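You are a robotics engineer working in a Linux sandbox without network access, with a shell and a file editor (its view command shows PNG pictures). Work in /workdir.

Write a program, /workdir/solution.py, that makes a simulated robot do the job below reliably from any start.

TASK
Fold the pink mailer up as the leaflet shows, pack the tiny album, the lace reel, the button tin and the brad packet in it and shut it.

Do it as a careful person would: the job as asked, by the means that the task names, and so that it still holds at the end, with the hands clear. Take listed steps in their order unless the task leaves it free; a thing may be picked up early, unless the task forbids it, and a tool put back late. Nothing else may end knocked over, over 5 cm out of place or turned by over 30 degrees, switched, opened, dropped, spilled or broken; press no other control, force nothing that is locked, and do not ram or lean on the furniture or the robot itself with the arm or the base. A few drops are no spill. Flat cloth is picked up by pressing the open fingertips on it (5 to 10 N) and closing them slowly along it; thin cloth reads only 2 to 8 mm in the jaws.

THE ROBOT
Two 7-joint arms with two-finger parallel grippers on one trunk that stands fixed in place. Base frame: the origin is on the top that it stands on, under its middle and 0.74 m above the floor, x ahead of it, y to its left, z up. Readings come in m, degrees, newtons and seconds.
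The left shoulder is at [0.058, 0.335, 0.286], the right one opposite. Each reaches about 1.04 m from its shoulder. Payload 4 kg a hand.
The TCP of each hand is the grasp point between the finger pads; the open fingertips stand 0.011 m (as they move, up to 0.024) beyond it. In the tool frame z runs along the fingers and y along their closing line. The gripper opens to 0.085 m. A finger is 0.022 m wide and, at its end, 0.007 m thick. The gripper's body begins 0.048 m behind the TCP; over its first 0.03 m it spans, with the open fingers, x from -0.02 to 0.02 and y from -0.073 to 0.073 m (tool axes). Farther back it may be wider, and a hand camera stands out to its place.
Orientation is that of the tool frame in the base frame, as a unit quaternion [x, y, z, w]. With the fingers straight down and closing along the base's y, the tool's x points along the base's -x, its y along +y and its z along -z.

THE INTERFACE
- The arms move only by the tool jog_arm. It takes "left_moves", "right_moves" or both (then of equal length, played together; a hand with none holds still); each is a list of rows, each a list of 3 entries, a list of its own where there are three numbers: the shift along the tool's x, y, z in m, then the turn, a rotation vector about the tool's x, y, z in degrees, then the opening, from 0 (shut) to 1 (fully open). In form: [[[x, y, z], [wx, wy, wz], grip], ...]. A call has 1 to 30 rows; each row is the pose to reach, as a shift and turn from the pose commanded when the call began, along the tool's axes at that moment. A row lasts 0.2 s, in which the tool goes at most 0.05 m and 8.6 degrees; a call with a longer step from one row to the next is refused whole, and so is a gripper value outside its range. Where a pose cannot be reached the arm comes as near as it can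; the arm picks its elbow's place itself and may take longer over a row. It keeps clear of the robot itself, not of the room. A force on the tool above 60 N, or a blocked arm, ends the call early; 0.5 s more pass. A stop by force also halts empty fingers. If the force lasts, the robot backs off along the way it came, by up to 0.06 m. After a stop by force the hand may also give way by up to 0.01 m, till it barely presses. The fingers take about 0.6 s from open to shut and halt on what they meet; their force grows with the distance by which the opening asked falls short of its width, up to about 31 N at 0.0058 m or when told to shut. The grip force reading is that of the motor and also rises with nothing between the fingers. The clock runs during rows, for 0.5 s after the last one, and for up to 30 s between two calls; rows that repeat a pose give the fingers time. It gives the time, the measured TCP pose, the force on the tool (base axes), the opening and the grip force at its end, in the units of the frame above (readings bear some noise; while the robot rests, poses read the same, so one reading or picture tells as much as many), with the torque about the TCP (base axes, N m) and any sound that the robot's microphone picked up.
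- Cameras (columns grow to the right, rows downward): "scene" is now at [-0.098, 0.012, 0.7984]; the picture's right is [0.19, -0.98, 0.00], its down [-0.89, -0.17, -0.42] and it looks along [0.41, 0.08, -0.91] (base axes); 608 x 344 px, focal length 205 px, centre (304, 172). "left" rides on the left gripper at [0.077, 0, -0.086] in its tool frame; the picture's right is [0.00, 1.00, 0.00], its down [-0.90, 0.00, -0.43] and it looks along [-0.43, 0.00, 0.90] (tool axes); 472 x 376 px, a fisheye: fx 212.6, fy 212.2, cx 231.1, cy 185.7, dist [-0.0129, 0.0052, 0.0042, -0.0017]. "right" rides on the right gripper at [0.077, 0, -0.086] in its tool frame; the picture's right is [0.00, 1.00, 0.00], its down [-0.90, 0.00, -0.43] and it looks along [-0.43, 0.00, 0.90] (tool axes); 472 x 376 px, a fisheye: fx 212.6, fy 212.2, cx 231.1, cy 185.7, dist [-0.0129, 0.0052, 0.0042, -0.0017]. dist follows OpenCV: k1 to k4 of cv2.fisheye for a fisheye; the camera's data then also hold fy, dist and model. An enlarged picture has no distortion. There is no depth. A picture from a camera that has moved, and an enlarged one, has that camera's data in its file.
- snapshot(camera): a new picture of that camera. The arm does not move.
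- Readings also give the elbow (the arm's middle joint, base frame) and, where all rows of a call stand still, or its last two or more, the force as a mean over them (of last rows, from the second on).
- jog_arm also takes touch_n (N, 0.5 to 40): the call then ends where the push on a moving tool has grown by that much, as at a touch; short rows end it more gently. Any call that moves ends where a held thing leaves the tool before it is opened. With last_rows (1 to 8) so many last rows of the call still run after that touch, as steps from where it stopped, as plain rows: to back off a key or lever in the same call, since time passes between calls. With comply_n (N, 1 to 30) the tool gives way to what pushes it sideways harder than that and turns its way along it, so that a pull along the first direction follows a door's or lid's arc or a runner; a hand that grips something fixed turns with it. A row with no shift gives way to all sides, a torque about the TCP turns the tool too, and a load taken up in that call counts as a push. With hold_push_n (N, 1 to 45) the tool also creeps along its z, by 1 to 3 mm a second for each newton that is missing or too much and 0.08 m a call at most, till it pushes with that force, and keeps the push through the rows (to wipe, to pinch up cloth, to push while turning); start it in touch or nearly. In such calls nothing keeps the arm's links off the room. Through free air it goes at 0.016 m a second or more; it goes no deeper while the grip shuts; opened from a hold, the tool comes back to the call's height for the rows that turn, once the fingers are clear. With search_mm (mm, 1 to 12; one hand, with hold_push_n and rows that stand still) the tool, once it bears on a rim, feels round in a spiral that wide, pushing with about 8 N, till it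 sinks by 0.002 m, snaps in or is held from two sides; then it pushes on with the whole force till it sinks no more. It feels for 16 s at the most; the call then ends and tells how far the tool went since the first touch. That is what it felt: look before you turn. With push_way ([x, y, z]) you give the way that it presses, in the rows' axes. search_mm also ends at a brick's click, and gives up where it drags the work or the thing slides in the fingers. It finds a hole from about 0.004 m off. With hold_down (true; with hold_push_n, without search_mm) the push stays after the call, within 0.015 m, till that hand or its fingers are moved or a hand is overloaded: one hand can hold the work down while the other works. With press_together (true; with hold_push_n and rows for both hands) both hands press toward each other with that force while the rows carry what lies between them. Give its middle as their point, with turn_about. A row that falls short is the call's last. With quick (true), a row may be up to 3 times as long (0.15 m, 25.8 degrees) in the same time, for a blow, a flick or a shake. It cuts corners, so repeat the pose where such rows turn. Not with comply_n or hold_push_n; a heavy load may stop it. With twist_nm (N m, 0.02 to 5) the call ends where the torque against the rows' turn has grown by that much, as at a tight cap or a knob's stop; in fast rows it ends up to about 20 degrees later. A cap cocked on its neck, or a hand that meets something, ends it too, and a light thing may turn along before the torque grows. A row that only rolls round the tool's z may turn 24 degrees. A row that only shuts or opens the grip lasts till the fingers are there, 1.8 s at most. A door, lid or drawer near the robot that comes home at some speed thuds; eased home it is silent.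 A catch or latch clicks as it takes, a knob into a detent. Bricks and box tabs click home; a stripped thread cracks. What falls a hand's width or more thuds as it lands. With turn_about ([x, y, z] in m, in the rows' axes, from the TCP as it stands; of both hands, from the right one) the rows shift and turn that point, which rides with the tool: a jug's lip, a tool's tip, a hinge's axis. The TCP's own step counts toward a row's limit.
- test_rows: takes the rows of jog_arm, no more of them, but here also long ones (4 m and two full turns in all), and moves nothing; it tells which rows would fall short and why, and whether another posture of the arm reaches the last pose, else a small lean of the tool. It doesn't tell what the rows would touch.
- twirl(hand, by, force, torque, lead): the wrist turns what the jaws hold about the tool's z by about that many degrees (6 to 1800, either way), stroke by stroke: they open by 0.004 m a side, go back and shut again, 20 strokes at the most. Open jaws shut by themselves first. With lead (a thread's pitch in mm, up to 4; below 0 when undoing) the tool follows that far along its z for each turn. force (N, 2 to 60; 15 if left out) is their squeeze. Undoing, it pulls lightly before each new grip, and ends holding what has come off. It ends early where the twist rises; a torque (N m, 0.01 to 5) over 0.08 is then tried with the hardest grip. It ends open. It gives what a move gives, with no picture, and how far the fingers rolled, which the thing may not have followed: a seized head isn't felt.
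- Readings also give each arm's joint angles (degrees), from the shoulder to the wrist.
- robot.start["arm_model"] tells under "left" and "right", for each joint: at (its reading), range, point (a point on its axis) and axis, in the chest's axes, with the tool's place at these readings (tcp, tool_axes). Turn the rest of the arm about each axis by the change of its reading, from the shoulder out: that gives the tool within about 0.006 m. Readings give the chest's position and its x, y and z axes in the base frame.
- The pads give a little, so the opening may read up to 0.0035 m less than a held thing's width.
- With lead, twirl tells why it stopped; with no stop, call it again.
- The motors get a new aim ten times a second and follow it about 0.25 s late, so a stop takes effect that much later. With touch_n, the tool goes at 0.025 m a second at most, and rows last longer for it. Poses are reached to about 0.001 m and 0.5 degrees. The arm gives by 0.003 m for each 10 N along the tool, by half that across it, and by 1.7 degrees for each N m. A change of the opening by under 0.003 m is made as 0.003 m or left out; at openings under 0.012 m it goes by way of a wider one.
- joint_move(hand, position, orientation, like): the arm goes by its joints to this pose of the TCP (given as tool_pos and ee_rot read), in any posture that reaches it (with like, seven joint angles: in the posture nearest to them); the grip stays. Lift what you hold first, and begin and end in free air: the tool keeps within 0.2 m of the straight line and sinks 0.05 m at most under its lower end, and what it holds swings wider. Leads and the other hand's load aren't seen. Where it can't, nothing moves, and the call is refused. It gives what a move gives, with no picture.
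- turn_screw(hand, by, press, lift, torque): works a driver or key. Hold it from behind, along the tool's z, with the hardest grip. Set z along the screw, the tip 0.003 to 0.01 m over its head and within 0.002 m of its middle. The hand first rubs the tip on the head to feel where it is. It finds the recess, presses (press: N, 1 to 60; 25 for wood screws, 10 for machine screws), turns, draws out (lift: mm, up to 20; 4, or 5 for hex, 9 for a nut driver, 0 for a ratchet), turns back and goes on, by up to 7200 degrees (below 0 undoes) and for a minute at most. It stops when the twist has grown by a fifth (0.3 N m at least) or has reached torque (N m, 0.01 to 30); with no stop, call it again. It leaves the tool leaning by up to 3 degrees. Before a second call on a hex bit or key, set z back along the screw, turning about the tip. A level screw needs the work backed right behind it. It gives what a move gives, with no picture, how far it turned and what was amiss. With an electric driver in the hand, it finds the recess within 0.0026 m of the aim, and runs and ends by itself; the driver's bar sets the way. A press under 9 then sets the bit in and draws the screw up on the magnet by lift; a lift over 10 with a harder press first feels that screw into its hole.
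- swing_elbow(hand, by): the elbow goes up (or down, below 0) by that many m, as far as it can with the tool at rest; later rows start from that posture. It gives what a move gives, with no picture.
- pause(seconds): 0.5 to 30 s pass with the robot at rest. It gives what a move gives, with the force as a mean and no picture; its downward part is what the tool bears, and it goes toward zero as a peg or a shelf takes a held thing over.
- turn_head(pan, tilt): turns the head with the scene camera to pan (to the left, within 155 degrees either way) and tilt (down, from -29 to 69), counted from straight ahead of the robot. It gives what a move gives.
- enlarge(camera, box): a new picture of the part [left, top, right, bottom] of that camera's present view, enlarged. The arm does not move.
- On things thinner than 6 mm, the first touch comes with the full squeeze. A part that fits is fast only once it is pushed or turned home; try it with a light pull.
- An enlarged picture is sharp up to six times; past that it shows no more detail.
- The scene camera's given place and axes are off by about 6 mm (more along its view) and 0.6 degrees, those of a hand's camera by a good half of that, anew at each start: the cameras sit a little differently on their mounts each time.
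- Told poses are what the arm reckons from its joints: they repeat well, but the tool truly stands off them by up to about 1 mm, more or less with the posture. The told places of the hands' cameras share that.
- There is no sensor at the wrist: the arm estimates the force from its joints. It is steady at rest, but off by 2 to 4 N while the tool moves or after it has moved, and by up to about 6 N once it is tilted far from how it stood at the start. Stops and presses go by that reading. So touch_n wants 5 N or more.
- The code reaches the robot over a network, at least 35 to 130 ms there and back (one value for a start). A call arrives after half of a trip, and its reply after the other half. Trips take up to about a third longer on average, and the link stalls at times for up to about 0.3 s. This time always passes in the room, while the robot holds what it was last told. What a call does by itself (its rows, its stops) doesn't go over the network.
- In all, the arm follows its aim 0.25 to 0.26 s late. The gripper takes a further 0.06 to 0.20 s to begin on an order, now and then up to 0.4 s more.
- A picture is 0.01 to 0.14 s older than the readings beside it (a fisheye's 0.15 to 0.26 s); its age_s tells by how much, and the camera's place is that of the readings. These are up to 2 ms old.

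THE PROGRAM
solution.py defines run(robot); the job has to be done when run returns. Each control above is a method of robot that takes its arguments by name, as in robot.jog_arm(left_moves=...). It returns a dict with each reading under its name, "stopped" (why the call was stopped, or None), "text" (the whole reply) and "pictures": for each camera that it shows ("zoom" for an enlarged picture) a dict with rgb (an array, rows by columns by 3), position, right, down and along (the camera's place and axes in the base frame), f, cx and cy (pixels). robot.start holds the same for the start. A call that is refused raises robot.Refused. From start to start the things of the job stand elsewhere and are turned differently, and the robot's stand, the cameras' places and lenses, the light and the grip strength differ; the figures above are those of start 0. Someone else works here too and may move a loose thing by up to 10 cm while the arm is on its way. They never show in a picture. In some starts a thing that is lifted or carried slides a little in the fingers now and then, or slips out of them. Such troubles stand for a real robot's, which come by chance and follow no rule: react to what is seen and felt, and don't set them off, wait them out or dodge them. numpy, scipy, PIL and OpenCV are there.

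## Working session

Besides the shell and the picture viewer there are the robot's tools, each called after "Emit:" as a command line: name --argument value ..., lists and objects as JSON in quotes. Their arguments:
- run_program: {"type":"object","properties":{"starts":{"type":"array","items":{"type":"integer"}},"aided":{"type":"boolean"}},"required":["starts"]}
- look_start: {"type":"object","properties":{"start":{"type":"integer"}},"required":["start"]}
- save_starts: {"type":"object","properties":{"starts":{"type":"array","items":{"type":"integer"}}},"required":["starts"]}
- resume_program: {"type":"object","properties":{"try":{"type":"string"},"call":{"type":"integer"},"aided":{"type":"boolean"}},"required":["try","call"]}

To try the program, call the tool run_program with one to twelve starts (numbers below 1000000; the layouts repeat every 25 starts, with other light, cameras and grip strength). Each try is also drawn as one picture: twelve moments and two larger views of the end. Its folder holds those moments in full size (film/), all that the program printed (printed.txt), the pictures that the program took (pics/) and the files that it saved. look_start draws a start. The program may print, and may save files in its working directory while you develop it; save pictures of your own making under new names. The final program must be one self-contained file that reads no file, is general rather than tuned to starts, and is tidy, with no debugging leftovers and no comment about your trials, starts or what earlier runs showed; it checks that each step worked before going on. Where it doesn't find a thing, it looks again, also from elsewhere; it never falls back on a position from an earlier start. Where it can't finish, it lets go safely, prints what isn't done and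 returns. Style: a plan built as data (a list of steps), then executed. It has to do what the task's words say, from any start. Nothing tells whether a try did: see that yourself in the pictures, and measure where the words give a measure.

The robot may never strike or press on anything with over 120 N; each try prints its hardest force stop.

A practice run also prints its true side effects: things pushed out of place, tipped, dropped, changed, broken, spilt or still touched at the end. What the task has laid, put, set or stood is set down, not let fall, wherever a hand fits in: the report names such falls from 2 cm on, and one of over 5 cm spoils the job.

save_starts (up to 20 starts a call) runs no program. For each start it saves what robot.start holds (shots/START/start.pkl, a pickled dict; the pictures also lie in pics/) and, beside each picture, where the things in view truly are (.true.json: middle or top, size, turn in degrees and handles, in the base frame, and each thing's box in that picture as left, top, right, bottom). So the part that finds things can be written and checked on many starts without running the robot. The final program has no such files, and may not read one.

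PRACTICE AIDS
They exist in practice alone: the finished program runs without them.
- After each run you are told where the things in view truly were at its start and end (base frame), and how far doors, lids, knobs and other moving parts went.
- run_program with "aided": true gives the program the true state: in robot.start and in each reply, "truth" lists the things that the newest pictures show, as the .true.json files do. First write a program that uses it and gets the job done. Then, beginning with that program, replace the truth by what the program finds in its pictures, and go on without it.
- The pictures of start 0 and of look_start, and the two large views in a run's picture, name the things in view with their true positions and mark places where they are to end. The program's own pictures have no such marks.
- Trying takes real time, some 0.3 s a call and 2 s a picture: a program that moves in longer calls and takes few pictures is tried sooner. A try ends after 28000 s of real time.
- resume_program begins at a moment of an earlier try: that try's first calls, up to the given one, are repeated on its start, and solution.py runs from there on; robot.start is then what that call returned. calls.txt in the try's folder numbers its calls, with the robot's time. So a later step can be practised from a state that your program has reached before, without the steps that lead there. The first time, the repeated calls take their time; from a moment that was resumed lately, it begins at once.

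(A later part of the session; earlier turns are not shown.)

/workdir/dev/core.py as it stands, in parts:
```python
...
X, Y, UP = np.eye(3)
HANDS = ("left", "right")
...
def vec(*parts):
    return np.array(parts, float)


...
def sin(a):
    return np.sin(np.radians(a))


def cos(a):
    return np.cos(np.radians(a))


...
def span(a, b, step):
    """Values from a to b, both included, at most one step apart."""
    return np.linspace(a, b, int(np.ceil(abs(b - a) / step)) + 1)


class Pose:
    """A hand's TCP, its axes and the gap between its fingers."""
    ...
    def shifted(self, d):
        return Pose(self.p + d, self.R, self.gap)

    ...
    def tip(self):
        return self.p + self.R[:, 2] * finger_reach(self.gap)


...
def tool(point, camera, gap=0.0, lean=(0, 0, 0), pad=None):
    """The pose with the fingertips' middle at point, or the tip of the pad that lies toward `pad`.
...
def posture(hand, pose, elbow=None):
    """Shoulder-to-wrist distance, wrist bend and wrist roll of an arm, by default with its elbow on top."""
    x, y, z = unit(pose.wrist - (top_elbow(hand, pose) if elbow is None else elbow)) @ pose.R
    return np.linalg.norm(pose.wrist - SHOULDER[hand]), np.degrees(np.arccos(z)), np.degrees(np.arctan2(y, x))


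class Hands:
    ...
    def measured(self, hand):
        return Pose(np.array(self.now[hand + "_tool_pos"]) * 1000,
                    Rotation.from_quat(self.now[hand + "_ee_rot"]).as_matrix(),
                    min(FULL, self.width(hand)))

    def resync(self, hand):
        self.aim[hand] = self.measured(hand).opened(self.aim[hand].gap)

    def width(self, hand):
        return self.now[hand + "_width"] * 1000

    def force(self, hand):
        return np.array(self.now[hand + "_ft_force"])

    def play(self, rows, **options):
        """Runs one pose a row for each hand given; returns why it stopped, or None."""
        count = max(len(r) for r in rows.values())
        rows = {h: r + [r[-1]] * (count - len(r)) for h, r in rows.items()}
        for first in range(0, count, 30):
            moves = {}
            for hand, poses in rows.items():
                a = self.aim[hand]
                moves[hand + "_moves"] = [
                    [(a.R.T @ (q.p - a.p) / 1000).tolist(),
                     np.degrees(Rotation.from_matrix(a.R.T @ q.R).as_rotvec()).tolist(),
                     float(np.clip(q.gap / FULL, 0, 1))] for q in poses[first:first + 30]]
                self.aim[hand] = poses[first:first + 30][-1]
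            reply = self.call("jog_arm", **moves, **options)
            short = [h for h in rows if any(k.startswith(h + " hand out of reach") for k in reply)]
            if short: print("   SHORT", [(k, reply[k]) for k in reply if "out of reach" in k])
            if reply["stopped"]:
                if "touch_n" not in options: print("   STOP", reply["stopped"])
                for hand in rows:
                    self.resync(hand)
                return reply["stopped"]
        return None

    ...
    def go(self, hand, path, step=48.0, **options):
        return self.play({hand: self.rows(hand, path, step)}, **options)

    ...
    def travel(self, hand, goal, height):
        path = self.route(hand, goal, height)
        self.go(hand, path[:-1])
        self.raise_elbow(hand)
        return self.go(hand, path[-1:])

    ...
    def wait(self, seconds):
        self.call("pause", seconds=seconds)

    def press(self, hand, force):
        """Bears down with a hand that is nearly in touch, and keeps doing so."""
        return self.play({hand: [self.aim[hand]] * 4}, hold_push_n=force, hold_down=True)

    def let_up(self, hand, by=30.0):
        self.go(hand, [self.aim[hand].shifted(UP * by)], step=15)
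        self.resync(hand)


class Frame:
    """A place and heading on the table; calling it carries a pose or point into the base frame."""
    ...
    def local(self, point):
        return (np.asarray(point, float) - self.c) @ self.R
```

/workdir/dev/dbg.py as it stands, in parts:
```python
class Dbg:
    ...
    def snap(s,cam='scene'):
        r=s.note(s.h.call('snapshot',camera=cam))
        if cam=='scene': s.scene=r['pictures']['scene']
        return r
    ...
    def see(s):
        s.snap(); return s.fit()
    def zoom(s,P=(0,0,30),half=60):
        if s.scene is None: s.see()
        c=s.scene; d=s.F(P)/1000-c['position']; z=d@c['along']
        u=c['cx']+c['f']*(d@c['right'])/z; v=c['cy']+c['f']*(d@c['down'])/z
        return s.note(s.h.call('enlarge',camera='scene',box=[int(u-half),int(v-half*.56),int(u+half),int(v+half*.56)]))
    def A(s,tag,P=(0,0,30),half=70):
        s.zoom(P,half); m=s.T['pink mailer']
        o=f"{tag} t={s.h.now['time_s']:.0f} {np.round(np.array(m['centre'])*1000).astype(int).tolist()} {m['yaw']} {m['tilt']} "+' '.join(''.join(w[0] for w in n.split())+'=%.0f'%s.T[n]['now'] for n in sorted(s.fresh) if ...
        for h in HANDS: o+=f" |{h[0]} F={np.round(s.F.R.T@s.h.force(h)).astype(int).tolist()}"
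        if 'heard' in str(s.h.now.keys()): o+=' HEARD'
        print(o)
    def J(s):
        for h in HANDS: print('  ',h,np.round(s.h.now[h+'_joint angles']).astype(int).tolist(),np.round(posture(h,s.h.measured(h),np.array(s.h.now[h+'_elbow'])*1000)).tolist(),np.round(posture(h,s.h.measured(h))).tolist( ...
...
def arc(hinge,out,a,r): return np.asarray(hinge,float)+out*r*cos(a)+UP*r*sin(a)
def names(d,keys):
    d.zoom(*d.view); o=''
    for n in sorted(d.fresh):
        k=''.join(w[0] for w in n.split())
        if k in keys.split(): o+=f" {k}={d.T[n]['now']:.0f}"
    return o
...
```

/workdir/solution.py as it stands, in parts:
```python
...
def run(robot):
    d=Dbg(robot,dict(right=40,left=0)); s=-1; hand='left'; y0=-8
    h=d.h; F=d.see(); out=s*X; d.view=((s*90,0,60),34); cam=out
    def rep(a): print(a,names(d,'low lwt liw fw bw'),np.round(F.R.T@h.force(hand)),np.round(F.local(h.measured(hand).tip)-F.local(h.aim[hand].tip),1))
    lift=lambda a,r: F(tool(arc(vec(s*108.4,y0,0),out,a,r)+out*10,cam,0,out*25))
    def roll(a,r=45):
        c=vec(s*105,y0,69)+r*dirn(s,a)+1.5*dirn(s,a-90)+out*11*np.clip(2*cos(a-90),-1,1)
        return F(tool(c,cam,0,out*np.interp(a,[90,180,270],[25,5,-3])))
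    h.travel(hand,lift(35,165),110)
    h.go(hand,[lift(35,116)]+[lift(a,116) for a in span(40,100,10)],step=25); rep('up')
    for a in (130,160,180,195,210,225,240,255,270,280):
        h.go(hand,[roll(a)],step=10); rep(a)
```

View /workdir/pics/s.png

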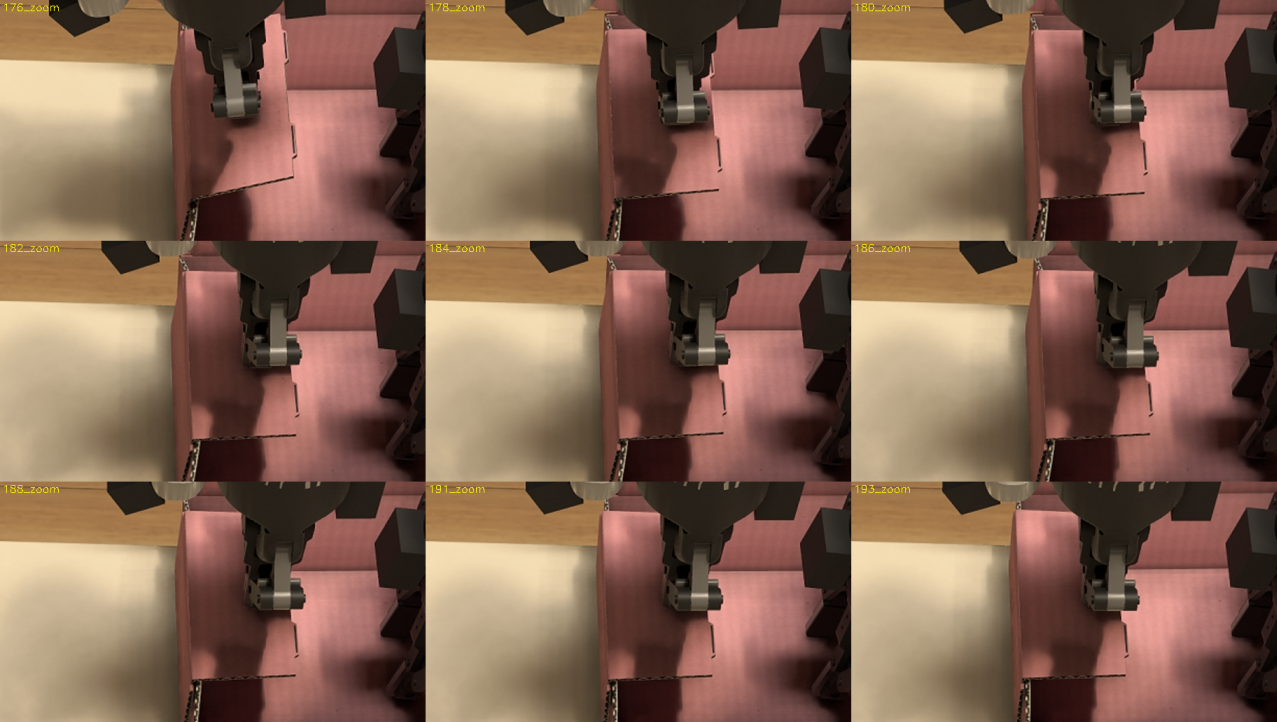

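```bash
cd /workdir; cat > dev/e8.py <<'E'
def run(robot):
    d=Dbg(robot); h=d.h; F=d.see()
    grip=tool((0,30,4),-Y,80)
    print(posture('left',F(grip)))
    G=Frame(400,-120,270)
    for c in (Y,-Y):
        g=tool((0,30,4),c,80)
        for hand in HANDS: print(hand,c,[int(posture(hand,Frame(*(F.c+(G.c-F.c)*t)[:2],F.yaw+(G.yaw-F.yaw)*t)(g))[2]) for t in np.linspace(0,1,6)])
    grip=tool((0,30,4),-Y,80)
    h.go('left',[h.aim['left'].shifted(Y*20)])
    h.travel('right',F(grip),80); d.J()
    h.play({'right':[h.aim['right']]*3},hold_push_n=10); h.resync('right')
    z=h.aim['right'].p[2]-F(grip).p[2]; print(z)
    path=[Frame(*(F.c+(G.c-F.c)*t)[:2],F.yaw+(G.yaw-F.yaw)*t)(grip.shifted(UP*z)) for t in np.linspace(0,1,29)]
    h.play({'right':path},hold_push_n=10); d.see(); d.A('dragged',half=100); d.J(); print(d.F.c,d.F.yaw,h.width('right'))
    h.let_up('right'); d.see(); print(d.F.c,d.F.yaw)
E
cat dev/core.py dev/dbg.py dev/e8.py > solution.py
python3 - <<'E'
exec(open('/workdir/dev/core.py').read())
F=Frame(298,-162,100);G=Frame(400,-120,270)
for c in (Y,-Y):
    g=tool((0,30,4),c,80)
    for hand in HANDS: print(hand,c,[np.round(posture(hand,Frame(*(F.c+(G.c-F.c)*t)[:2],F.yaw+(G.yaw-F.yaw)*t)(g))).astype(int).tolist() for t in np.linspace(0,1,6)])
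E
```

```text
left [0. 1. 0.] [[541, 43, -103], [559, 46, -71], [575, 48, -40], [585, 50, -10], [588, 50, 20], [584, 50, 51]]
right [0. 1. 0.] [[268, 6, 152], [286, 9, -169], [316, 14, -132], [354, 19, -96], [393, 24, -62], [427, 28, -30]]
left [-0. -1. -0.] [[541, 43, 77], [559, 46, 109], [575, 48, 140], [585, 50, 170], [588, 50, -160], [584, 50, -129]]
right [-0. -1. -0.] [[268, 6, -28], [286, 9, 11], [316, 14, 48], [354, 19, 84], [393, 24, 118], [427, 28, 150]]
```

```bash
cd /workdir; cat > dev/e8.py <<'E'
def run(robot):
    d=Dbg(robot); h=d.h; F=d.see()
    G=Frame(400,-120,270)
    grip=tool((0,30,4),Y,80)
    h.travel('right',tool((450,-450,200),X,0),200)
    h.travel('left',F(grip),80); d.J()
    h.play({'left':[h.aim['left']]*3},hold_push_n=10); h.resync('left')
    z=h.aim['left'].p[2]-F(grip).p[2]; print(z)
    path=[Frame(*(F.c+(G.c-F.c)*t)[:2],F.yaw+(G.yaw-F.yaw)*t)(grip.shifted(UP*z)) for t in np.linspace(0,1,29)]
    h.play({'left':path},hold_push_n=10); d.see(); d.A('dragged',half=100); d.J(); print(d.F.c,d.F.yaw,h.width('left'))
    h.resync('left'); h.let_up('left'); d.see(); print(d.F.c,d.F.yaw)
E
cat dev/core.py dev/dbg.py dev/e8.py > solution.py
```

```text
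(no output)
```

Emit:
run_program --starts '[13]' --aided true

```text
start 13: the program ran to its end; ended at 23 s after 13 calls; force stops 0; side effects: none; picture: runs/048_start13/film.png
truly, at the start (base frame, m): pink mailer middle [0.298, -0.162, 0.002], turned 100.0 degrees; tiny album middle [0.271, 0.174, 0.014], turned 132.0 degrees; pink mailer inside top [0.294, -0.163, 0.003], turned 100.0 degrees; lace reel middle [0.218, 0.24, 0.014], turned 129.0 degrees; button tin middle [0.349, 0.236, 0.014], turned 121.0 degrees; brad packet middle [0.298, 0.3, 0.013], turned 125.0 degrees; pink mailer right front ear middle [0.37, -0.012, 0.002], turned to -0.0 degrees (shut 90.0, open 0.0); pink mailer right outer wall middle [0.273, -0.024, 0.002], turned to 0.0 degrees (shut 90.0, open 0.0); pink mailer front wall middle [0.395, -0.144, 0.002], turned to 0.0 degrees (shut 90.0, open 0.0); pink mailer right wall top middle [0.266, 0.012, 0.002], turned to 0.0 degrees (shut 90.0, open 0.0); pink mailer right inner wall middle [0.26, 0.046, 0.002], turned to 0.0 degrees (shut 90.0, open 0.0); wooden goods platter middle [0.285, 0.236, 0.005], turned 129.0 degrees; pink mailer right back ear middle [0.178, -0.047, 0.002], turned to 0.0 degrees (shut 90.0, open 0.0); pink mailer back wall middle [0.201, -0.18, 0.002], turned to -0.0 degrees (shut 90.0, open 0.0); pink mailer left front ear middle [0.419, -0.277, 0.002], turned to -0.0 degrees (shut 90.0, open 0.0); pink mailer left outer wall middle [0.324, -0.301, 0.002], turned to 0.0 degrees (shut 90.0, open 0.0)
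truly, at the end (base frame, m): pink mailer middle [0.385, -0.173, 0.002], turned 121.0 degrees; tiny album middle [0.271, 0.174, 0.014], turned 132.0 degrees; pink mailer inside top [0.382, -0.175, 0.003], turned 121.0 degrees; lace reel middle [0.218, 0.24, 0.014], turned 129.0 degrees; button tin middle [0.349, 0.236, 0.014], turned 121.0 degrees; brad packet middle [0.298, 0.3, 0.013], turned 125.0 degrees; pink mailer front wall middle [0.47, -0.122, 0.002], turned to 0.0 degrees (shut 90.0, open 0.0); pink mailer right front ear middle [0.4, -0.007, 0.002], turned to 0.0 degrees (shut 90.0, open 0.0); pink mailer right outer wall middle [0.313, -0.052, 0.002], turned to 0.0 degrees (shut 90.0, open 0.0); pink mailer left front ear middle [0.538, -0.239, 0.002], turned to 0.2 degrees (shut 90.0, open 0.0); pink mailer right wall top middle [0.294, -0.021, 0.002], turned to -0.0 degrees (shut 90.0, open 0.0); pink mailer back wall middle [0.3, -0.224, 0.002], turned to -0.0 degrees (shut 90.0, open 0.0); pink mailer left outer wall middle [0.458, -0.294, 0.002], turned to 0.0 degrees (shut 90.0, open 0.0); pink mailer right back ear middle [0.232, -0.108, 0.002], turned to 0.0 degrees (shut 90.0, open 0.0); pink mailer right inner wall middle [0.276, 0.009, 0.002], turned to 0.0 degrees (shut 90.0, open 0.0); pink mailer left wall top middle [0.476, -0.325, 0.002], turned to 0.0 degrees (shut 90.0, open 0.0)
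truly, parts that move: pink mailer right front ear turns from 90 (shut) to 0 (open) degrees: -0 at the start, -0 to -0 on the way, 0 at the end; pink mailer right outer wall turns from 90 (shut) to 0 (open) degrees: 0 at the start, 0 to 0 on the way, 0 at the end; pink mailer front wall turns from 90 (shut) to 0 (open) degrees: 0 at the start, 0 to 0 on the way, 0 at the end; pink mailer right wall top turns from 90 (shut) to 0 (open) degrees: 0 at the start, 0 to 0 on the way, -0 at the end; pink mailer right inner wall turns from 90 (shut) to 0 (open) degrees: 0 at the start, 0 to 0 on the way, 0 at the end; pink mailer right back ear turns from 90 (shut) to 0 (open) degrees: 0 at the start, 0 to 0 on the way, 0 at the end; pink mailer back wall turns from 90 (shut) to 0 (open) degrees: -0 at the start, -0 to -0 on the way, -0 at the end; pink mailer left front ear turns from 90 (shut) to 0 (open) degrees: -0 at the start, -0 to 0.2 on the way, 0.2 at the end
   left [59, 52, -14, 86, 16, 45, 90] [542.0, 45.0, -88.0] [542.0, 43.0, -102.0]
   right [2, 19, 26, 101, -9, 62, 27] [477.0, 61.0, 26.0] [477.0, 61.0, 17.0]
-3.1088074080444184
dragged t=22 [385, -174, 2] 121.0 0  |l F=[1, 4, 8] |r F=[-1, -1, 0]
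   left [63, 56, 24, 77, -26, 52, -32] [583.0, 52.0, 34.0] [583.0, 49.0, 50.0]
   right [2, 19, 26, 101, -9, 62, 27] [477.0, 61.0, 26.0] [477.0, 61.0, 17.0]
[ 384.78282516 -174.01024817    0.        ] 120.82437902565914 80.9
[ 385.18282517 -173.01024818    0.        ] 120.82441538292035
```

```bash
cd /workdir; ls runs/048_start13/film; python3 - <<'E'
import cv2,glob,numpy as np
fs=sorted(glob.glob('/workdir/runs/048_start13/film/*.png'))[-6:]
ims=[cv2.imread(f) for f in fs]; print(ims[0].shape)
o=np.vstack([np.hstack(ims[:3]),np.hstack(ims[3:])]); cv2.imwrite('/workdir/pics/s.png',cv2.resize(o,None,fx=1300/o.shape[1],fy=1300/o.shape[1],interpolation=cv2.INTER_AREA))
E
grep -n "Frame\|path" runs/034_start13/solution.py | tail -12
```

```text
00_0s.png
01_0s.png
02_0s.png
03_6s.png
04_11s.png
05_11s.png
06_22s.png
07_22s.png
08_22s.png
09_23s.png
10_23s.png
11_23s.png
(400, 640, 3)
164:    def rows(self, hand, path, step=48.0, start=None):
166:        for pose in path:
173:    def go(self, hand, path, step=48.0, **options):
174:        return self.play({hand: self.rows(hand, path, step)}, **options)
191:        path = self.route(hand, goal, height)
192:        self.go(hand, path[:-1])
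194:        return self.go(hand, path[-1:])
214:class Frame:
251:        s.F=Frame(*(B.mean(0)-turn(UP,th)[:2,:2]@A.mean(0)),th); return s.F
281:    path=[]
283:        for t in np.linspace(0,1,9)[1:]: path.append(Frame(*(np.array(a)*(1-t)+np.array(b)*t))(grip(0)))
284:    h.go('left',path,step=25); d.see(); d.A('dragged',half=100); d.J()
```

View /workdir/pics/s.png

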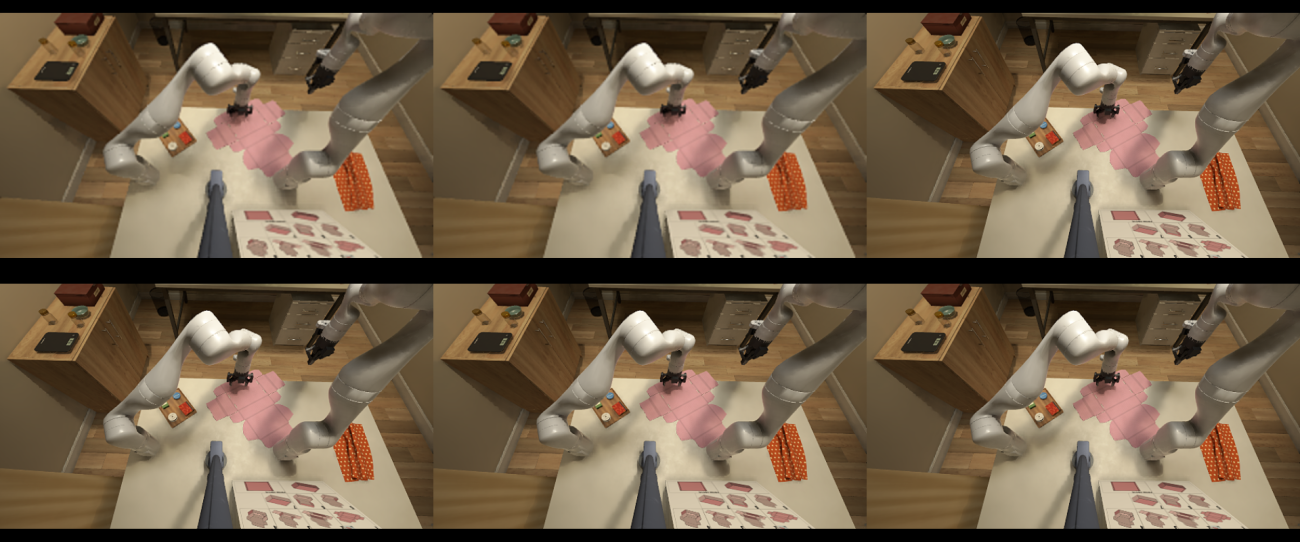

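```bash
cd /workdir; sed -n 274,286p runs/034_start13/solution.py; cat runs/048_start13/calls.txt
```

```text
def arc(hinge,out,a,r): return np.asarray(hinge,float)+out*r*cos(a)+UP*r*sin(a)
def drag(d):
    h=d.h; F=d.see()
    h.travel('right',tool((450,-480,150),-Y,0),150)
    grip=lambda g,z=32: tool((-35,-73,z),-X,g,-Y*8)
    h.travel('left',F(grip(50,90)),110); h.go('left',[F(grip(50)),F(grip(0))]+[F(grip(0))]*3); d.A('pinched'); print(h.width('left'))
    way=[(F.c[0],F.c[1],F.yaw),(360,-170,120),(385,-160,160),(395,-150,210),(400,-140,270)]
    path=[]
    for a,b in zip(way,way[1:]):
        for t in np.linspace(0,1,9)[1:]: path.append(Frame(*(np.array(a)*(1-t)+np.array(b)*t))(grip(0)))
    h.go('left',path,step=25); d.see(); d.A('dragged',half=100); d.J()
    h.go('left',[h.aim['left'].opened(40)]*3+[h.aim['left'].opened(40).shifted(UP*70)])
def back(d):
1 0.1 s snapshot
2 5.7 s jog_arm
3 7.0 s swing_elbow
4 7.8 s jog_arm
5 11.0 s jog_arm
6 12.8 s swing_elbow
7 13.8 s jog_arm
8 15.5 s jog_arm
9 21.9 s jog_arm
10 22.0 s snapshot
11 22.1 s enlarge
12 23.1 s jog_arm
13 23.1 s snapshot
```

```bash
cd /workdir; cat > dev/e8.py <<'E'
def run(robot):
    d=Dbg(robot); h=d.h; F=d.see()
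    g=h.aim['left']; grip=Pose(F.local(g.p),F.R.T@g.R,80)
    way=[(F.c[0],F.c[1],F.yaw),(360,-130,100),(420,-110,100),(420,-110,120),(420,-110,140),(420,-130,180),(410,-140,220),(400,-120,270)]
    for a,b in zip(way,way[1:]):
        path=[Frame(*(np.array(a)*(1-t)+np.array(b)*t))(grip) for t in np.linspace(0,1,9)[1:]]
        h.play({'left':path},hold_push_n=10); d.see(); print(b,d.F.c.round(),round(d.F.yaw%360,1),h.force('left'),h.width('left'),h.measured('left').tip.round(1))
        grip.p[2]=h.aim['left'].p[2]
    h.resync('left'); h.let_up('left'); d.see(); print(d.F.c,d.F.yaw)
E
cat dev/core.py dev/dbg.py dev/e8.py > solution.py
```

```text
(no output)
```

Emit:
resume_program --try "048_start13" --call 8 --aided true

```text
start 13: the program ran to its end; ended at 35 s after 17 calls; force stops 0; side effects: none; picture: runs/049_start13/film.png
truly, at the start (base frame, m): pink mailer middle [0.298, -0.162, 0.002], turned 100.0 degrees; tiny album middle [0.271, 0.174, 0.014], turned 132.0 degrees; pink mailer inside top [0.294, -0.163, 0.003], turned 100.0 degrees; lace reel middle [0.218, 0.24, 0.014], turned 129.0 degrees; button tin middle [0.349, 0.236, 0.014], turned 121.0 degrees; brad packet middle [0.298, 0.3, 0.013], turned 125.0 degrees; pink mailer right front ear middle [0.37, -0.012, 0.002], turned to -0.0 degrees (shut 90.0, open 0.0); pink mailer right outer wall middle [0.273, -0.024, 0.002], turned to 0.0 degrees (shut 90.0, open 0.0); pink mailer front wall middle [0.395, -0.144, 0.002], turned to 0.0 degrees (shut 90.0, open 0.0); pink mailer right wall top middle [0.266, 0.012, 0.002], turned to 0.0 degrees (shut 90.0, open 0.0); pink mailer right inner wall middle [0.26, 0.046, 0.002], turned to 0.0 degrees (shut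 90.0, open 0.0); wooden goods platter middle [0.285, 0.236, 0.005], turned 129.0 degrees; pink mailer right back ear middle [0.178, -0.047, 0.002], turned to 0.0 degrees (shut 90.0, open 0.0); pink mailer back wall middle [0.201, -0.18, 0.002], turned to -0.0 degrees (shut 90.0, open 0.0); pink mailer left front ear middle [0.419, -0.277, 0.002], turned to -0.0 degrees (shut 90.0, open 0.0); pink mailer left outer wall middle [0.324, -0.301, 0.002], turned to 0.0 degrees (shut 90.0, open 0.0)
truly, at the end (base frame, m): pink mailer middle [0.396, -0.135, 0.002], turned 105.0 degrees; tiny album middle [0.271, 0.174, 0.014], turned 132.0 degrees; pink mailer inside top [0.392, -0.137, 0.003], turned 105.0 degrees; lace reel middle [0.218, 0.24, 0.014], turned 129.0 degrees; button tin middle [0.349, 0.236, 0.014], turned 121.0 degrees; brad packet middle [0.298, 0.3, 0.013], turned 125.0 degrees; pink mailer front wall middle [0.491, -0.11, 0.002], turned to 0.2 degrees (shut 90.0, open 0.0); pink mailer back wall middle [0.3, -0.162, 0.002], turned to -0.0 degrees (shut 90.0, open 0.0); pink mailer right outer wall middle [0.359, 0.001, 0.002], turned to 0.0 degrees (shut 90.0, open 0.0); pink mailer right front ear middle [0.454, 0.02, 0.002], turned to 0.0 degrees (shut 90.0, open 0.0); pink mailer left outer wall middle [0.433, -0.272, 0.002], turned to 0.0 degrees (shut 90.0, open 0.0); pink mailer left front ear middle [0.525, -0.24, 0.002], turned to 0.0 degrees (shut 90.0, open 0.0); pink mailer right wall top middle [0.349, 0.035, 0.002], turned to -0.0 degrees (shut 90.0, open 0.0); pink mailer right back ear middle [0.266, -0.031, 0.002], turned to 0.0 degrees (shut 90.0, open 0.0); pink mailer left wall top middle [0.442, -0.306, 0.002], turned to 0.0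 degrees (shut 90.0, open 0.0); pink mailer left back ear middle [0.337, -0.291, 0.002], turned to 0.2 degrees (shut 90.0, open 0.0)
truly, parts that move: pink mailer right front ear turns from 90 (shut) to 0 (open) degrees: -0 at the start, -0 to -0 on the way, 0 at the end; pink mailer right outer wall turns from 90 (shut) to 0 (open) degrees: 0 at the start, 0 to 0.2 on the way, 0 at the end; pink mailer front wall turns from 90 (shut) to 0 (open) degrees: 0 at the start, 0 to 0.2 on the way, 0.2 at the end; pink mailer right wall top turns from 90 (shut) to 0 (open) degrees: 0 at the start, 0 to 0 on the way, -0 at the end; pink mailer right inner wall turns from 90 (shut) to 0 (open) degrees: 0 at the start, 0 to 0 on the way, 0 at the end; pink mailer right back ear turns from 90 (shut) to 0 (open) degrees: 0 at the start, 0 to 0 on the way, 0 at the end; pink mailer back wall turns from 90 (shut) to 0 (open) degrees: -0 at the start, -0 to -0 on the way, -0 at the end; pink mailer left front ear turns from 90 (shut) to 0 (open) degrees: -0 at the start, -0 to -0 on the way, 0 at the end
(360, -130, 100) [ 341. -148.    0.] 101.4 [-5.6 -2.6  9.2] 81.60000000000001 [ 328.4 -138.3    2.2]
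(420, -110, 100) [ 388. -134.    0.] 101.2 [-2.6 -0.4  8.2] 82.3 [ 388.7 -117.     1.1]
(420, -110, 120) [ 388. -137.    0.] 101.7 [0.4 4.  9.8] 83.0 [ 3.954e+02 -1.233e+02  1.000e-01]
(420, -110, 140) [ 389. -140.    0.] 102.0 [-2.4  2.8 10.2] 83.6 [ 401.3 -131.3   -1.2]
(420, -130, 180) [ 395. -151.    0.] 103.1 [-2.8  3.4  6.5] 84.0 [ 420.4 -158.3   -5.6]
(410, -140, 220) [ 395. -151.    0.] 103.1 [-1.5 -0.5  7. ] 85.3 [ 429.7 -162.9  -10.8]
(400, -120, 270) [ 397. -138.    0.] 104.9 [ 1.8 -4.5 10.2] 84.7 [ 431.2 -123.   -12.3]
   STOP stopped in row 2 (left hand): the held thing left the tool; the commanded pose is now the measured one
[ 395.58070283 -135.40525539    0.        ] 105.23447147324813
```

```bash
cd /workdir; cat > dev/e9.py <<'E'
def run(robot):
    d=Dbg(robot); h=d.h; F=d.see(); d.view=((0,0,40),60)
    def rep(a,hand='right'): d.zoom(*d.view); print(a,names(d,'fw bw l rfe lfe rbe lbe rlw llw tf'),np.round(F.R.T@h.force(hand)),np.round(F.local(h.measured(hand).tip)-F.local(h.aim[hand].tip),1),d.T['pink mailer']['centre'],d.T['pink mailer']['yaw'])
    h.travel('left',F(tool((-55,45,4),-X,0,-X*10)),100); h.press('left',30); F=d.see()
    P=lambda a,r=50: F(tool(arc(vec(55,-66.5,1.5),-Y,a,r)+1.5*(-Y*sin(a)-UP*cos(a))-Y*12*min(1,3*sin(a)),X,0,X*15-Y*np.interp(a,[60,130],[15,0])))
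    h.travel('right',P(40),100); d.J()
    h.go('right',[P(a) for a in span(40,150,10)]); rep(150)
    h.go('right',[P(160)]); rep(160)
    h.go('right',[P(170)]); rep(170)
    h.wait(2)
    h.go('right',[P(a) for a in span(170,60,15)]); rep('free')
    h.go('right',[P(a) for a in span(60,170,15)]); h.wait(10); rep(170)
    h.go('right',[P(a) for a in span(170,60,15)]); rep('free10')
    h.wait(5); rep('later')
E
cat dev/core.py dev/dbg.py dev/e9.py > solution.py
```

```text
(no output)
```

Emit:
resume_program --try "034_start13" --call 31 --aided true

```text
start 13: the program ran to its end; ended at 101 s after 32 calls; force stops 0; side effects: swap box is still touched; picture: runs/050_start13/film.png
truly, at the start (base frame, m): pink mailer middle [0.298, -0.162, 0.002], turned 100.0 degrees; tiny album middle [0.271, 0.174, 0.014], turned 132.0 degrees; pink mailer inside top [0.294, -0.163, 0.003], turned 100.0 degrees; lace reel middle [0.218, 0.24, 0.014], turned 129.0 degrees; button tin middle [0.349, 0.236, 0.014], turned 121.0 degrees; brad packet middle [0.298, 0.3, 0.013], turned 125.0 degrees; pink mailer right front ear middle [0.37, -0.012, 0.002], turned to -0.0 degrees (shut 90.0, open 0.0); pink mailer right outer wall middle [0.273, -0.024, 0.002], turned to 0.0 degrees (shut 90.0, open 0.0); pink mailer front wall middle [0.395, -0.144, 0.002], turned to 0.0 degrees (shut 90.0, open 0.0); pink mailer right wall top middle [0.266, 0.012, 0.002], turned to 0.0 degrees (shut 90.0, open 0.0); pink mailer right inner wall middle [0.26, 0.046, 0.002], turned to 0.0 degrees (shut 90.0, open 0.0); wooden goods platter middle [0.285, 0.236, 0.005], turned 129.0 degrees; pink mailer right back ear middle [0.178, -0.047, 0.002], turned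 to 0.0 degrees (shut 90.0, open 0.0); pink mailer back wall middle [0.201, -0.18, 0.002], turned to -0.0 degrees (shut 90.0, open 0.0); pink mailer left front ear middle [0.419, -0.277, 0.002], turned to -0.0 degrees (shut 90.0, open 0.0); pink mailer left outer wall middle [0.324, -0.301, 0.002], turned to 0.0 degrees (shut 90.0, open 0.0)
truly, at the end (base frame, m): pink mailer middle [0.4, -0.142, 0.002], turned -90.0 degrees; tiny album middle [0.271, 0.174, 0.014], turned 132.0 degrees; pink mailer inside top [0.404, -0.142, 0.003], turned -90.0 degrees; lace reel middle [0.218, 0.24, 0.014], turned 129.0 degrees; button tin middle [0.349, 0.236, 0.014], turned 121.0 degrees; brad packet middle [0.298, 0.3, 0.013], turned 125.0 degrees; pink mailer back wall middle [0.5, -0.142, 0.002], turned to 0.0 degrees (shut 90.0, open 0.0); pink mailer left back ear middle [0.498, -0.007, 0.002], turned to 0.2 degrees (shut 90.0, open 0.0); pink mailer left outer wall middle [0.4, -0.001, 0.002], turned to 0.1 degrees (shut 90.0, open 0.0); pink mailer right front ear middle [0.32, -0.276, 0.03], turned to -10.5 degrees (shut 90.0, open 0.0); pink mailer left wall top middle [0.4, 0.035, 0.002], turned to -0.0 degrees (shut 90.0, open 0.0); pink mailer front wall middle [0.325, -0.142, 0.033], turned to 74.6 degrees (shut 90.0, open 0.0); pink mailer left front ear middle [0.32, -0.007, 0.03], turned to -10.5 degrees (shut 90.0, open 0.0); pink mailer left inner wall middle [0.401, 0.07, 0.002], turned to -0.0 degrees (shut 90.0, open 0.0); pink mailer lid middle [0.597, -0.142, 0.0], turned to -1.3 degrees (shut 90.0, open 0.0); pink mailer right outer wall middle [0.4, -0.283, 0.002], turned to 0.1 degrees (shut 90.0, open 0.0)
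truly, parts that move: pink mailer right front ear turns from 90 (shut) to 0 (open) degrees: -0 at the start, -22 to -0 on the way, -10.5 at the end; pink mailer right outer wall turns from 90 (shut) to 0 (open) degrees: 0 at the start, 0 to 0.2 on the way, 0.1 at the end; pink mailer front wall turns from 90 (shut) to 0 (open) degrees: 0 at the start, 0 to 145.7 on the way, 74.6 at the end; pink mailer right wall top turns from 90 (shut) to 0 (open) degrees: 0 at the start, 0 to 0 on the way, -0 at the end; pink mailer right inner wall turns from 90 (shut) to 0 (open) degrees: 0 at the start, 0 to 0 on the way, -0 at the end; pink mailer right back ear turns from 90 (shut) to 0 (open) degrees: 0 at the start, 0 to 0.1 on the way, 0.1 at the end; pink mailer back wall turns from 90 (shut) to 0 (open) degrees: -0 at the start, -0.5 to -0 on the way, 0 at the end; pink mailer left front ear turns from 90 (shut) to 0 (open) degrees: -0 at the start, -22 to -0 on the way, -10.5 at the end
   SHORT [('right hand out of reach, approached as far as the arm can', 'row 8 (row 8: joint 4 at its end (1 is at the shoulder); short by 0.022 m and 2.0 degrees)')]
   SHORT [('right hand out of reach, approached as far as the arm can', 'row 1 (row 1: joint 4 at its end (1 is at the shoulder); short by 0.034 m and 0.0 degrees)')]
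   left [55, 49, 20, 90, -35, 41, -106] [527.0, 40.0, 108.0] [527.0, 36.0, 124.0]
   right [-59, 18, -75, 145, 30, 17, -130] [235.0, 18.0, -133.0] [235.0, 19.0, -59.0]
150  bw=0 fw=75 lbe=0 lfe=-10 rfe=-10 [-0.  1. -0.] [52.8 33.1 74. ] [0.4, -0.141, 0.002] -90.0
160  bw=0 fw=75 lbe=0 lfe=-10 rbe=0 rfe=-10 [-1.  2.  2.] [52.9 32.2 74.1] [0.4, -0.141, 0.002] -90.0
170  bw=0 fw=75 lbe=0 lfe=-10 rbe=0 rfe=-10 [-1.  2.  1.] [53.4 32.7 73.6] [0.4, -0.141, 0.002] -90.0
free  bw=0 fw=75 lbe=0 lfe=-10 l=-1 rfe=-10 [-1.  2. -1.] [52.8 33.4 77.9] [0.4, -0.141, 0.002] -90.0
170  bw=0 fw=75 lbe=0 lfe=-10 rbe=0 rfe=-10 [-0.  2.  0.] [53.5 31.9 73.4] [0.4, -0.142, 0.002] -90.0
free10  bw=0 fw=75 lbe=0 lfe=-10 l=-1 rfe=-10 [-2.  2. -1.] [52.2 33.3 78.3] [0.4, -0.142, 0.002] -90.0
later  bw=0 fw=75 lbe=0 lfe=-10 l=-1 rfe=-10 [-1.  2. -1.] [51.9 33.6 77.7] [0.4, -0.142, 0.002] -90.0
```

```bash
cd /workdir; python3 - <<'E'
s=open('dev/core.py').read()
s=s.replace('''            if reply["stopped"]:
                if "touch_n" not in options: print("   STOP", reply["stopped"])
                for hand in rows:
                    self.resync(hand)
                return reply["stopped"]
''','''            if reply["stopped"] or short:
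                if "touch_n" not in options: print("   STOP", reply["stopped"])
                for hand in rows:
                    self.resync(hand)
                return reply["stopped"] or "out of reach"
''')
open('dev/core.py','w').write(s)
s=open('dev/e9.py').read()
s=s.replace("h.travel('left',F(tool((-55,45,4),-X,0,-X*10)),100); h.press('left',30)","h.travel('left',F(tool((-55,-100,100),-X,0,-X*15)),100); h.travel('right',F(tool((55,45,4),X,0,X*10)),100); h.press('right',30)")
s=s.replace("vec(55,-66.5,1.5)","vec(-55,-66.5,1.5)").replace(",X,0,X*15-Y",",-X,0,-X*15-Y").replace("h.travel('right',P","h.travel('left',P").replace("h.go('right'","h.go('left'").replace("hand='right'","hand='left'")
open('dev/e9.py','w').write(s)
E
cat dev/core.py dev/dbg.py dev/e9.py > solution.py
```

```text
(no output)
```

Emit:
resume_program --try "034_start13" --call 31 --aided true

```text
start 13: the program ran to its end; ended at 109 s after 35 calls; force stops 0; side effects: swap box is still touched; picture: runs/051_start13/film.png
truly, at the start (base frame, m): pink mailer middle [0.298, -0.162, 0.002], turned 100.0 degrees; tiny album middle [0.271, 0.174, 0.014], turned 132.0 degrees; pink mailer inside top [0.294, -0.163, 0.003], turned 100.0 degrees; lace reel middle [0.218, 0.24, 0.014], turned 129.0 degrees; button tin middle [0.349, 0.236, 0.014], turned 121.0 degrees; brad packet middle [0.298, 0.3, 0.013], turned 125.0 degrees; pink mailer right front ear middle [0.37, -0.012, 0.002], turned to -0.0 degrees (shut 90.0, open 0.0); pink mailer right outer wall middle [0.273, -0.024, 0.002], turned to 0.0 degrees (shut 90.0, open 0.0); pink mailer front wall middle [0.395, -0.144, 0.002], turned to 0.0 degrees (shut 90.0, open 0.0); pink mailer right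 wall top middle [0.266, 0.012, 0.002], turned to 0.0 degrees (shut 90.0, open 0.0); pink mailer right inner wall middle [0.26, 0.046, 0.002], turned to 0.0 degrees (shut 90.0, open 0.0); wooden goods platter middle [0.285, 0.236, 0.005], turned 129.0 degrees; pink mailer right back ear middle [0.178, -0.047, 0.002], turned to 0.0 degrees (shut 90.0, open 0.0); pink mailer back wall middle [0.201, -0.18, 0.002], turned to -0.0 degrees (shut 90.0, open 0.0); pink mailer left front ear middle [0.419, -0.277, 0.002], turned to -0.0 degrees (shut 90.0, open 0.0); pink mailer left outer wall middle [0.324, -0.301, 0.002], turned to 0.0 degrees (shut 90.0, open 0.0)
truly, at the end (base frame, m): pink mailer middle [0.401, -0.139, 0.002], turned -90.0 degrees; tiny album middle [0.271, 0.174, 0.014], turned 132.0 degrees; pink mailer inside top [0.405, -0.139, 0.003], turned -90.0 degrees; lace reel middle [0.218, 0.24, 0.014], turned 129.0 degrees; button tin middle [0.349, 0.236, 0.014], turned 121.0 degrees; brad packet middle [0.298, 0.3, 0.013], turned 125.0 degrees; pink mailer left front ear middle [0.317, -0.012, 0.035], turned to -43.4 degrees (shut 90.0, open 0.0); pink mailer back wall middle [0.5, -0.139, 0.002], turned to 0.0 degrees (shut 90.0, open 0.0); pink mailer front wall middle [0.338, -0.139, 0.034], turned to 96.0 degrees (shut 90.0, open 0.0); pink mailer right back ear middle [0.498, -0.274, 0.002], turned to 0.1 degrees (shut 90.0, open 0.0); pink mailer right outer wall middle [0.401, -0.28, 0.002], turned to 0.1 degrees (shut 90.0, open 0.0); pink mailer right wall top middle [0.401, -0.316, 0.002], turned to -0.0 degrees (shut 90.0, open 0.0); pink mailer right front ear middle [0.317, -0.265, 0.035], turned to -43.4 degrees (shut 90.0, open 0.0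); pink mailer left outer wall middle [0.401, 0.002, 0.002], turned to 0.1 degrees (shut 90.0, open 0.0); pink mailer right inner wall middle [0.401, -0.351, 0.002], turned to -0.0 degrees (shut 90.0, open 0.0); pink mailer lid middle [0.597, -0.139, 0.0], turned to -1.1 degrees (shut 90.0, open 0.0)
truly, parts that move: pink mailer right front ear turns from 90 (shut) to 0 (open) degrees: -0 at the start, -76.1 to -0 on the way, -43.4 at the end; pink mailer right outer wall turns from 90 (shut) to 0 (open) degrees: 0 at the start, 0 to 0.1 on the way, 0.1 at the end; pink mailer front wall turns from 90 (shut) to 0 (open) degrees: 0 at the start, 0 to 160.5 on the way, 96 at the end; pink mailer right wall top turns from 90 (shut) to 0 (open) degrees: 0 at the start, 0 to 0 on the way, -0 at the end; pink mailer right inner wall turns from 90 (shut) to 0 (open) degrees: 0 at the start, 0 to 0 on the way, -0 at the end; pink mailer right back ear turns from 90 (shut) to 0 (open) degrees: 0 at the start, 0 to 0.1 on the way, 0.1 at the end; pink mailer back wall turns from 90 (shut) to 0 (open) degrees: -0 at the start, -0.5 to -0 on the way, 0 at the end; pink mailer left front ear turns from 90 (shut) to 0 (open) degrees: -0 at the start, -76.1 to -0 on the way, -43.4 at the end
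   left [69, 34, 2, 123, 66, 7, 138] [361.0, 8.0, -133.0] [361.0, 8.0, -131.0]
   right [15, 38, 4, 117, -29, 26, -75] [394.0, 25.0, -77.0] [394.0, 24.0, -80.0]
150  bw=0 fw=141 lbe=0 lfe=-15 rbe=0 rfe=-15 [-0. -4.  7.] [-0.  -0.7  3.8] [0.399, -0.139, 0.002] -90.0
160  bw=0 fw=147 lbe=0 lfe=-27 rbe=0 rfe=-27 [-2. -6. 17.] [-0.1 -1.7  7.8] [0.399, -0.139, 0.002] -90.0
170  bw=0 fw=156 lbe=0 lfe=-57 rbe=0 rfe=-57 [ -6. -15.  25.] [ 0.  -7.3 12. ] [0.399, -0.139, 0.002] -90.0
free  bw=0 fw=91 lfe=-39 l=-1 rbe=0 rfe=-39 [-1.  1.  2.] [-0.1  0.3  0.2] [0.4, -0.139, 0.002] -90.0
170  bw=0 fw=160 lbe=0 lfe=-76 rbe=0 rfe=-76 [ -3. -11.  18.] [ 0.2 -5.3  6.7] [0.401, -0.139, 0.002] -90.0
free10  bw=0 fw=96 lfe=-43 l=-1 rbe=0 rfe=-43 [1. 0. 2.] [ 0.2 -0.7 -0.1] [0.401, -0.139, 0.002] -90.0
later  bw=0 fw=96 lfe=-43 l=-1 rbe=0 rfe=-43 [1. 0. 2.] [ 0.1 -0.5 -0.2] [0.401, -0.139, 0.002] -90.0
```

```bash
cd /workdir; tail -1 runs/051*/calls.txt; cat >> dev/dbg.py <<'E'
def rep(d,a,hand,keys='fw bw l rfe lfe rbe lbe rlw llw tf low lwt liw row rwt riw'):
    h=d.h; o=names(d,keys); F=d.F
    o=' '.join(w for w in o.split() if abs(float(w.split('=')[1]))>1.5)
    print(a,o,'F',np.round(F.R.T@h.force(hand)).astype(int),'err',np.round(F.local(h.measured(hand).tip)-F.local(h.aim[hand].tip)).astype(int),[int(v*1000) for v in d.T['pink mailer']['centre']],d.T['pink mailer']['yaw'])
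E
cat > dev/e10.py <<'E'
def run(robot):
    d=Dbg(robot); h=d.h; F=d.see(); d.view=((0,20,60),90)
    h.let_up('right'); h.travel('right',F(tool((200,100,100),-X,0,X*40)),100)
    h.travel('left',F(tool((-30,-10,4),-X,0,-X*10)),110); h.press('left',30); F=d.see()
    hinge=vec(70,66.5,1.5)
    push=lambda a,dx=0: F(tool(arc(hinge,Y,a,np.interp(a,[30,100,135],[155,115,52]))+X*dx+Y*12*np.interp(a,[60,110],[0,1]),-X,0,X*np.interp(a,[60,100,140],[62,45,20])+Y*np.interp(a,[0,70,150],[0,18,12])))
    h.travel('right',push(-22,dx=110),100)
    h.go('right',[push(a) for a in span(-22,95,10)]); rep(d,95,'right')
    h.go('right',[push(a) for a in span(95,25,10)]); rep(d,25,'right')
    h.let_up('left')
    h.travel('left',F(tool((-212,0,4),-X,0,-X*8)),100); h.press('left',35); F=d.see()
    h.go('right',[push(a) for a in span(25,110,10)]); rep(d,110,'right')
    h.go('right',[push(a) for a in span(110,140,5)]); rep(d,140,'right')
    h.go('right',[push(150)]); rep(d,150,'right')
    h.go('right',[push(160)]); rep(d,160,'right'); d.J()
    h.wait(20); rep(d,160,'right')
    h.go('right',[push(a) for a in span(160,60,10)]+[push(60,dx=120)]); d.view=((0,0,60),110); rep(d,'free','right')
    h.let_up('left'); d.snap('left'); d.snap('right'); print({n:t['now'] for n,t in d.T.items() if 'now' in t})
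E
cat dev/core.py dev/dbg.py dev/e10.py > solution.py
```

```text
66 109.0 s enlarge
```

Emit:
resume_program --try "051_start13" --call 66 --aided true

```text
start 13: the program ran to its end; ended at 182 s after 38 calls; force stops 0; side effects: none; picture: runs/052_start13/film.png
truly, at the start (base frame, m): pink mailer middle [0.298, -0.162, 0.002], turned 100.0 degrees; tiny album middle [0.271, 0.174, 0.014], turned 132.0 degrees; pink mailer inside top [0.294, -0.163, 0.003], turned 100.0 degrees; lace reel middle [0.218, 0.24, 0.014], turned 129.0 degrees; button tin middle [0.349, 0.236, 0.014], turned 121.0 degrees; brad packet middle [0.298, 0.3, 0.013], turned 125.0 degrees; pink mailer right front ear middle [0.37, -0.012, 0.002], turned to -0.0 degrees (shut 90.0, open 0.0); pink mailer right outer wall middle [0.273, -0.024, 0.002], turned to 0.0 degrees (shut 90.0, open 0.0); pink mailer front wall middle [0.395, -0.144, 0.002], turned to 0.0 degrees (shut 90.0, open 0.0); pink mailer right wall top middle [0.266, 0.012, 0.002], turned to 0.0 degrees (shut 90.0, open 0.0); pink mailer right inner wall middle [0.26, 0.046, 0.002], turned to 0.0 degrees (shut 90.0, open 0.0); wooden goods platter middle [0.285, 0.236, 0.005], turned 129.0 degrees; pink mailer right back ear middle [0.178, -0.047, 0.002], turned to 0.0 degrees (shut 90.0, open 0.0); pink mailer back wall middle [0.201, -0.18, 0.002], turned to -0.0 degrees (shut 90.0, open 0.0); pink mailer left front ear middle [0.419, -0.277, 0.002], turned to -0.0 degrees (shut 90.0, open 0.0); pink mailer left outer wall middle [0.324, -0.301, 0.002], turned to 0.0 degrees (shut 90.0, open 0.0)
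truly, at the end (base frame, m): pink mailer middle [0.401, -0.14, 0.002], turned -89.0 degrees; tiny album middle [0.271, 0.174, 0.014], turned 132.0 degrees; pink mailer inside top [0.405, -0.14, 0.003], turned -89.0 degrees; lace reel middle [0.218, 0.24, 0.014], turned 129.0 degrees; button tin middle [0.349, 0.236, 0.014], turned 121.0 degrees; brad packet middle [0.298, 0.3, 0.013], turned 125.0 degrees; pink mailer left inner wall middle [0.396, 0.072, 0.002], turned to 0.4 degrees (shut 90.0, open 0.0); pink mailer left wall top middle [0.397, 0.037, 0.002], turned to -0.5 degrees (shut 90.0, open 0.0); pink mailer left outer wall middle [0.398, 0.001, 0.002], turned to 0.0 degrees (shut 90.0, open 0.0); pink mailer left back ear middle [0.474, -0.005, 0.033], turned to -17.8 degrees (shut 90.0, open 0.0); pink mailer right lid wing middle [0.462, -0.259, 0.133], turned to 19.4 degrees (shut 90.0, open 0.0); pink mailer left front ear middle [0.314, -0.015, 0.035], turned to -43.3 degrees (shut 90.0, open 0.0); pink mailer right back ear middle [0.479, -0.272, 0.033], turned to -17.8 degrees (shut 90.0, open 0.0); pink mailer left lid wing middle [0.466, -0.017, 0.133], turned to -1.2 degrees (shut 90.0, open 0.0); pink mailer right inner wall middle [0.405, -0.352, 0.002], turned to -0.0 degrees (shut 90.0, open 0.0); pink mailer right wall top middle [0.404, -0.317, 0.002], turned to -0.0 degrees (shut 90.0, open 0.0)
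truly, parts that move: pink mailer right front ear turns from 90 (shut) to 0 (open) degrees: -0 at the start, -76.1 to -0 on the way, -43.4 at the end; pink mailer right outer wall turns from 90 (shut) to 0 (open) degrees: 0 at the start, 0 to 0.1 on the way, 0 at the end; pink mailer front wall turns from 90 (shut) to 0 (open) degrees: 0 at the start, 0 to 160.5 on the way, 95.7 at the end; pink mailer right wall top turns from 90 (shut) to 0 (open) degrees: 0 at the start, 0 to 0 on the way, -0 at the end; pink mailer right inner wall turns from 90 (shut) to 0 (open) degrees: 0 at the start, 0 to 0 on the way, -0 at the end; pink mailer right back ear turns from 90 (shut) to 0 (open) degrees: 0 at the start, -36.4 to 0.1 on the way, -17.8 at the end; pink mailer back wall turns from 90 (shut) to 0 (open) degrees: -0 at the start, -0.5 to 150 on the way, 150 at the end; pink mailer left front ear turns from 90 (shut) to 0 (open) degrees: -0 at the start, -76.1 to -0 on the way, -43.3 at the end
95 bw=97 fw=96 lfe=-43 l=4 rlw=22 tf=-2 F [-2  8  2] err [1 2 1] [405, -140, 2] -88.0
25 bw=48 fw=96 lfe=-43 rlw=22 F [-3  3 -2] err [ 0  0 -1] [405, -140, 2] -88.0
110 bw=106 lfe=-43 l=4 rlw=19 F [-1  4  2] err [0 0 0] [401, -139, 2] -89.0
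140 bw=134 l=2 rlw=19 F [0 3 3] err [0 1 1] [401, -139, 2] -89.0
150 bw=138 lbe=-3 l=2 rbe=-3 rlw=19 F [-1  7 11] err [1 4 5] [401, -139, 2] -89.0
160 bw=141 lbe=-8 l=2 rbe=-8 rlw=19 F [ 0  8 24] err [ 0  6 11] [401, -139, 2] -89.0
   left [40, 38, 11, 116, -31, 26, -93] [404.0, 25.0, 96.0] [404.0, 23.0, 108.0]
   right [-1, 42, -4, 106, -24, 47, 109] [452.0, 47.0, 108.0] [452.0, 48.0, 112.0]
160 bw=150 lbe=-36 rbe=-36 rlw=19 F [ 0  5 14] err [1 3 6] [401, -139, 2] -89.0
free lbe=-18 lfe=-43 rbe=-18 rlw=19 F [-2  4  0] err [0 0 0] [401, -139, 2] -89.0
{'left front ear': -43.3, 'back wall': 150.0, 'front wall': 95.7, 'right back ear': -17.8, 'right outer wall': 0.0, 'right wall top': -0.0, 'right front ear': -43.4, 'left outer wall': 0.0, 'right inner wall': -0.0, 'lid': 1.5, 'left wall top': -0.5, 'left back ear': -17.8, 'right lid wing': 19.4, 'tuck flap': -1.2, 'left inner wall': 0.4, 'left lid wing': -1.2}
```

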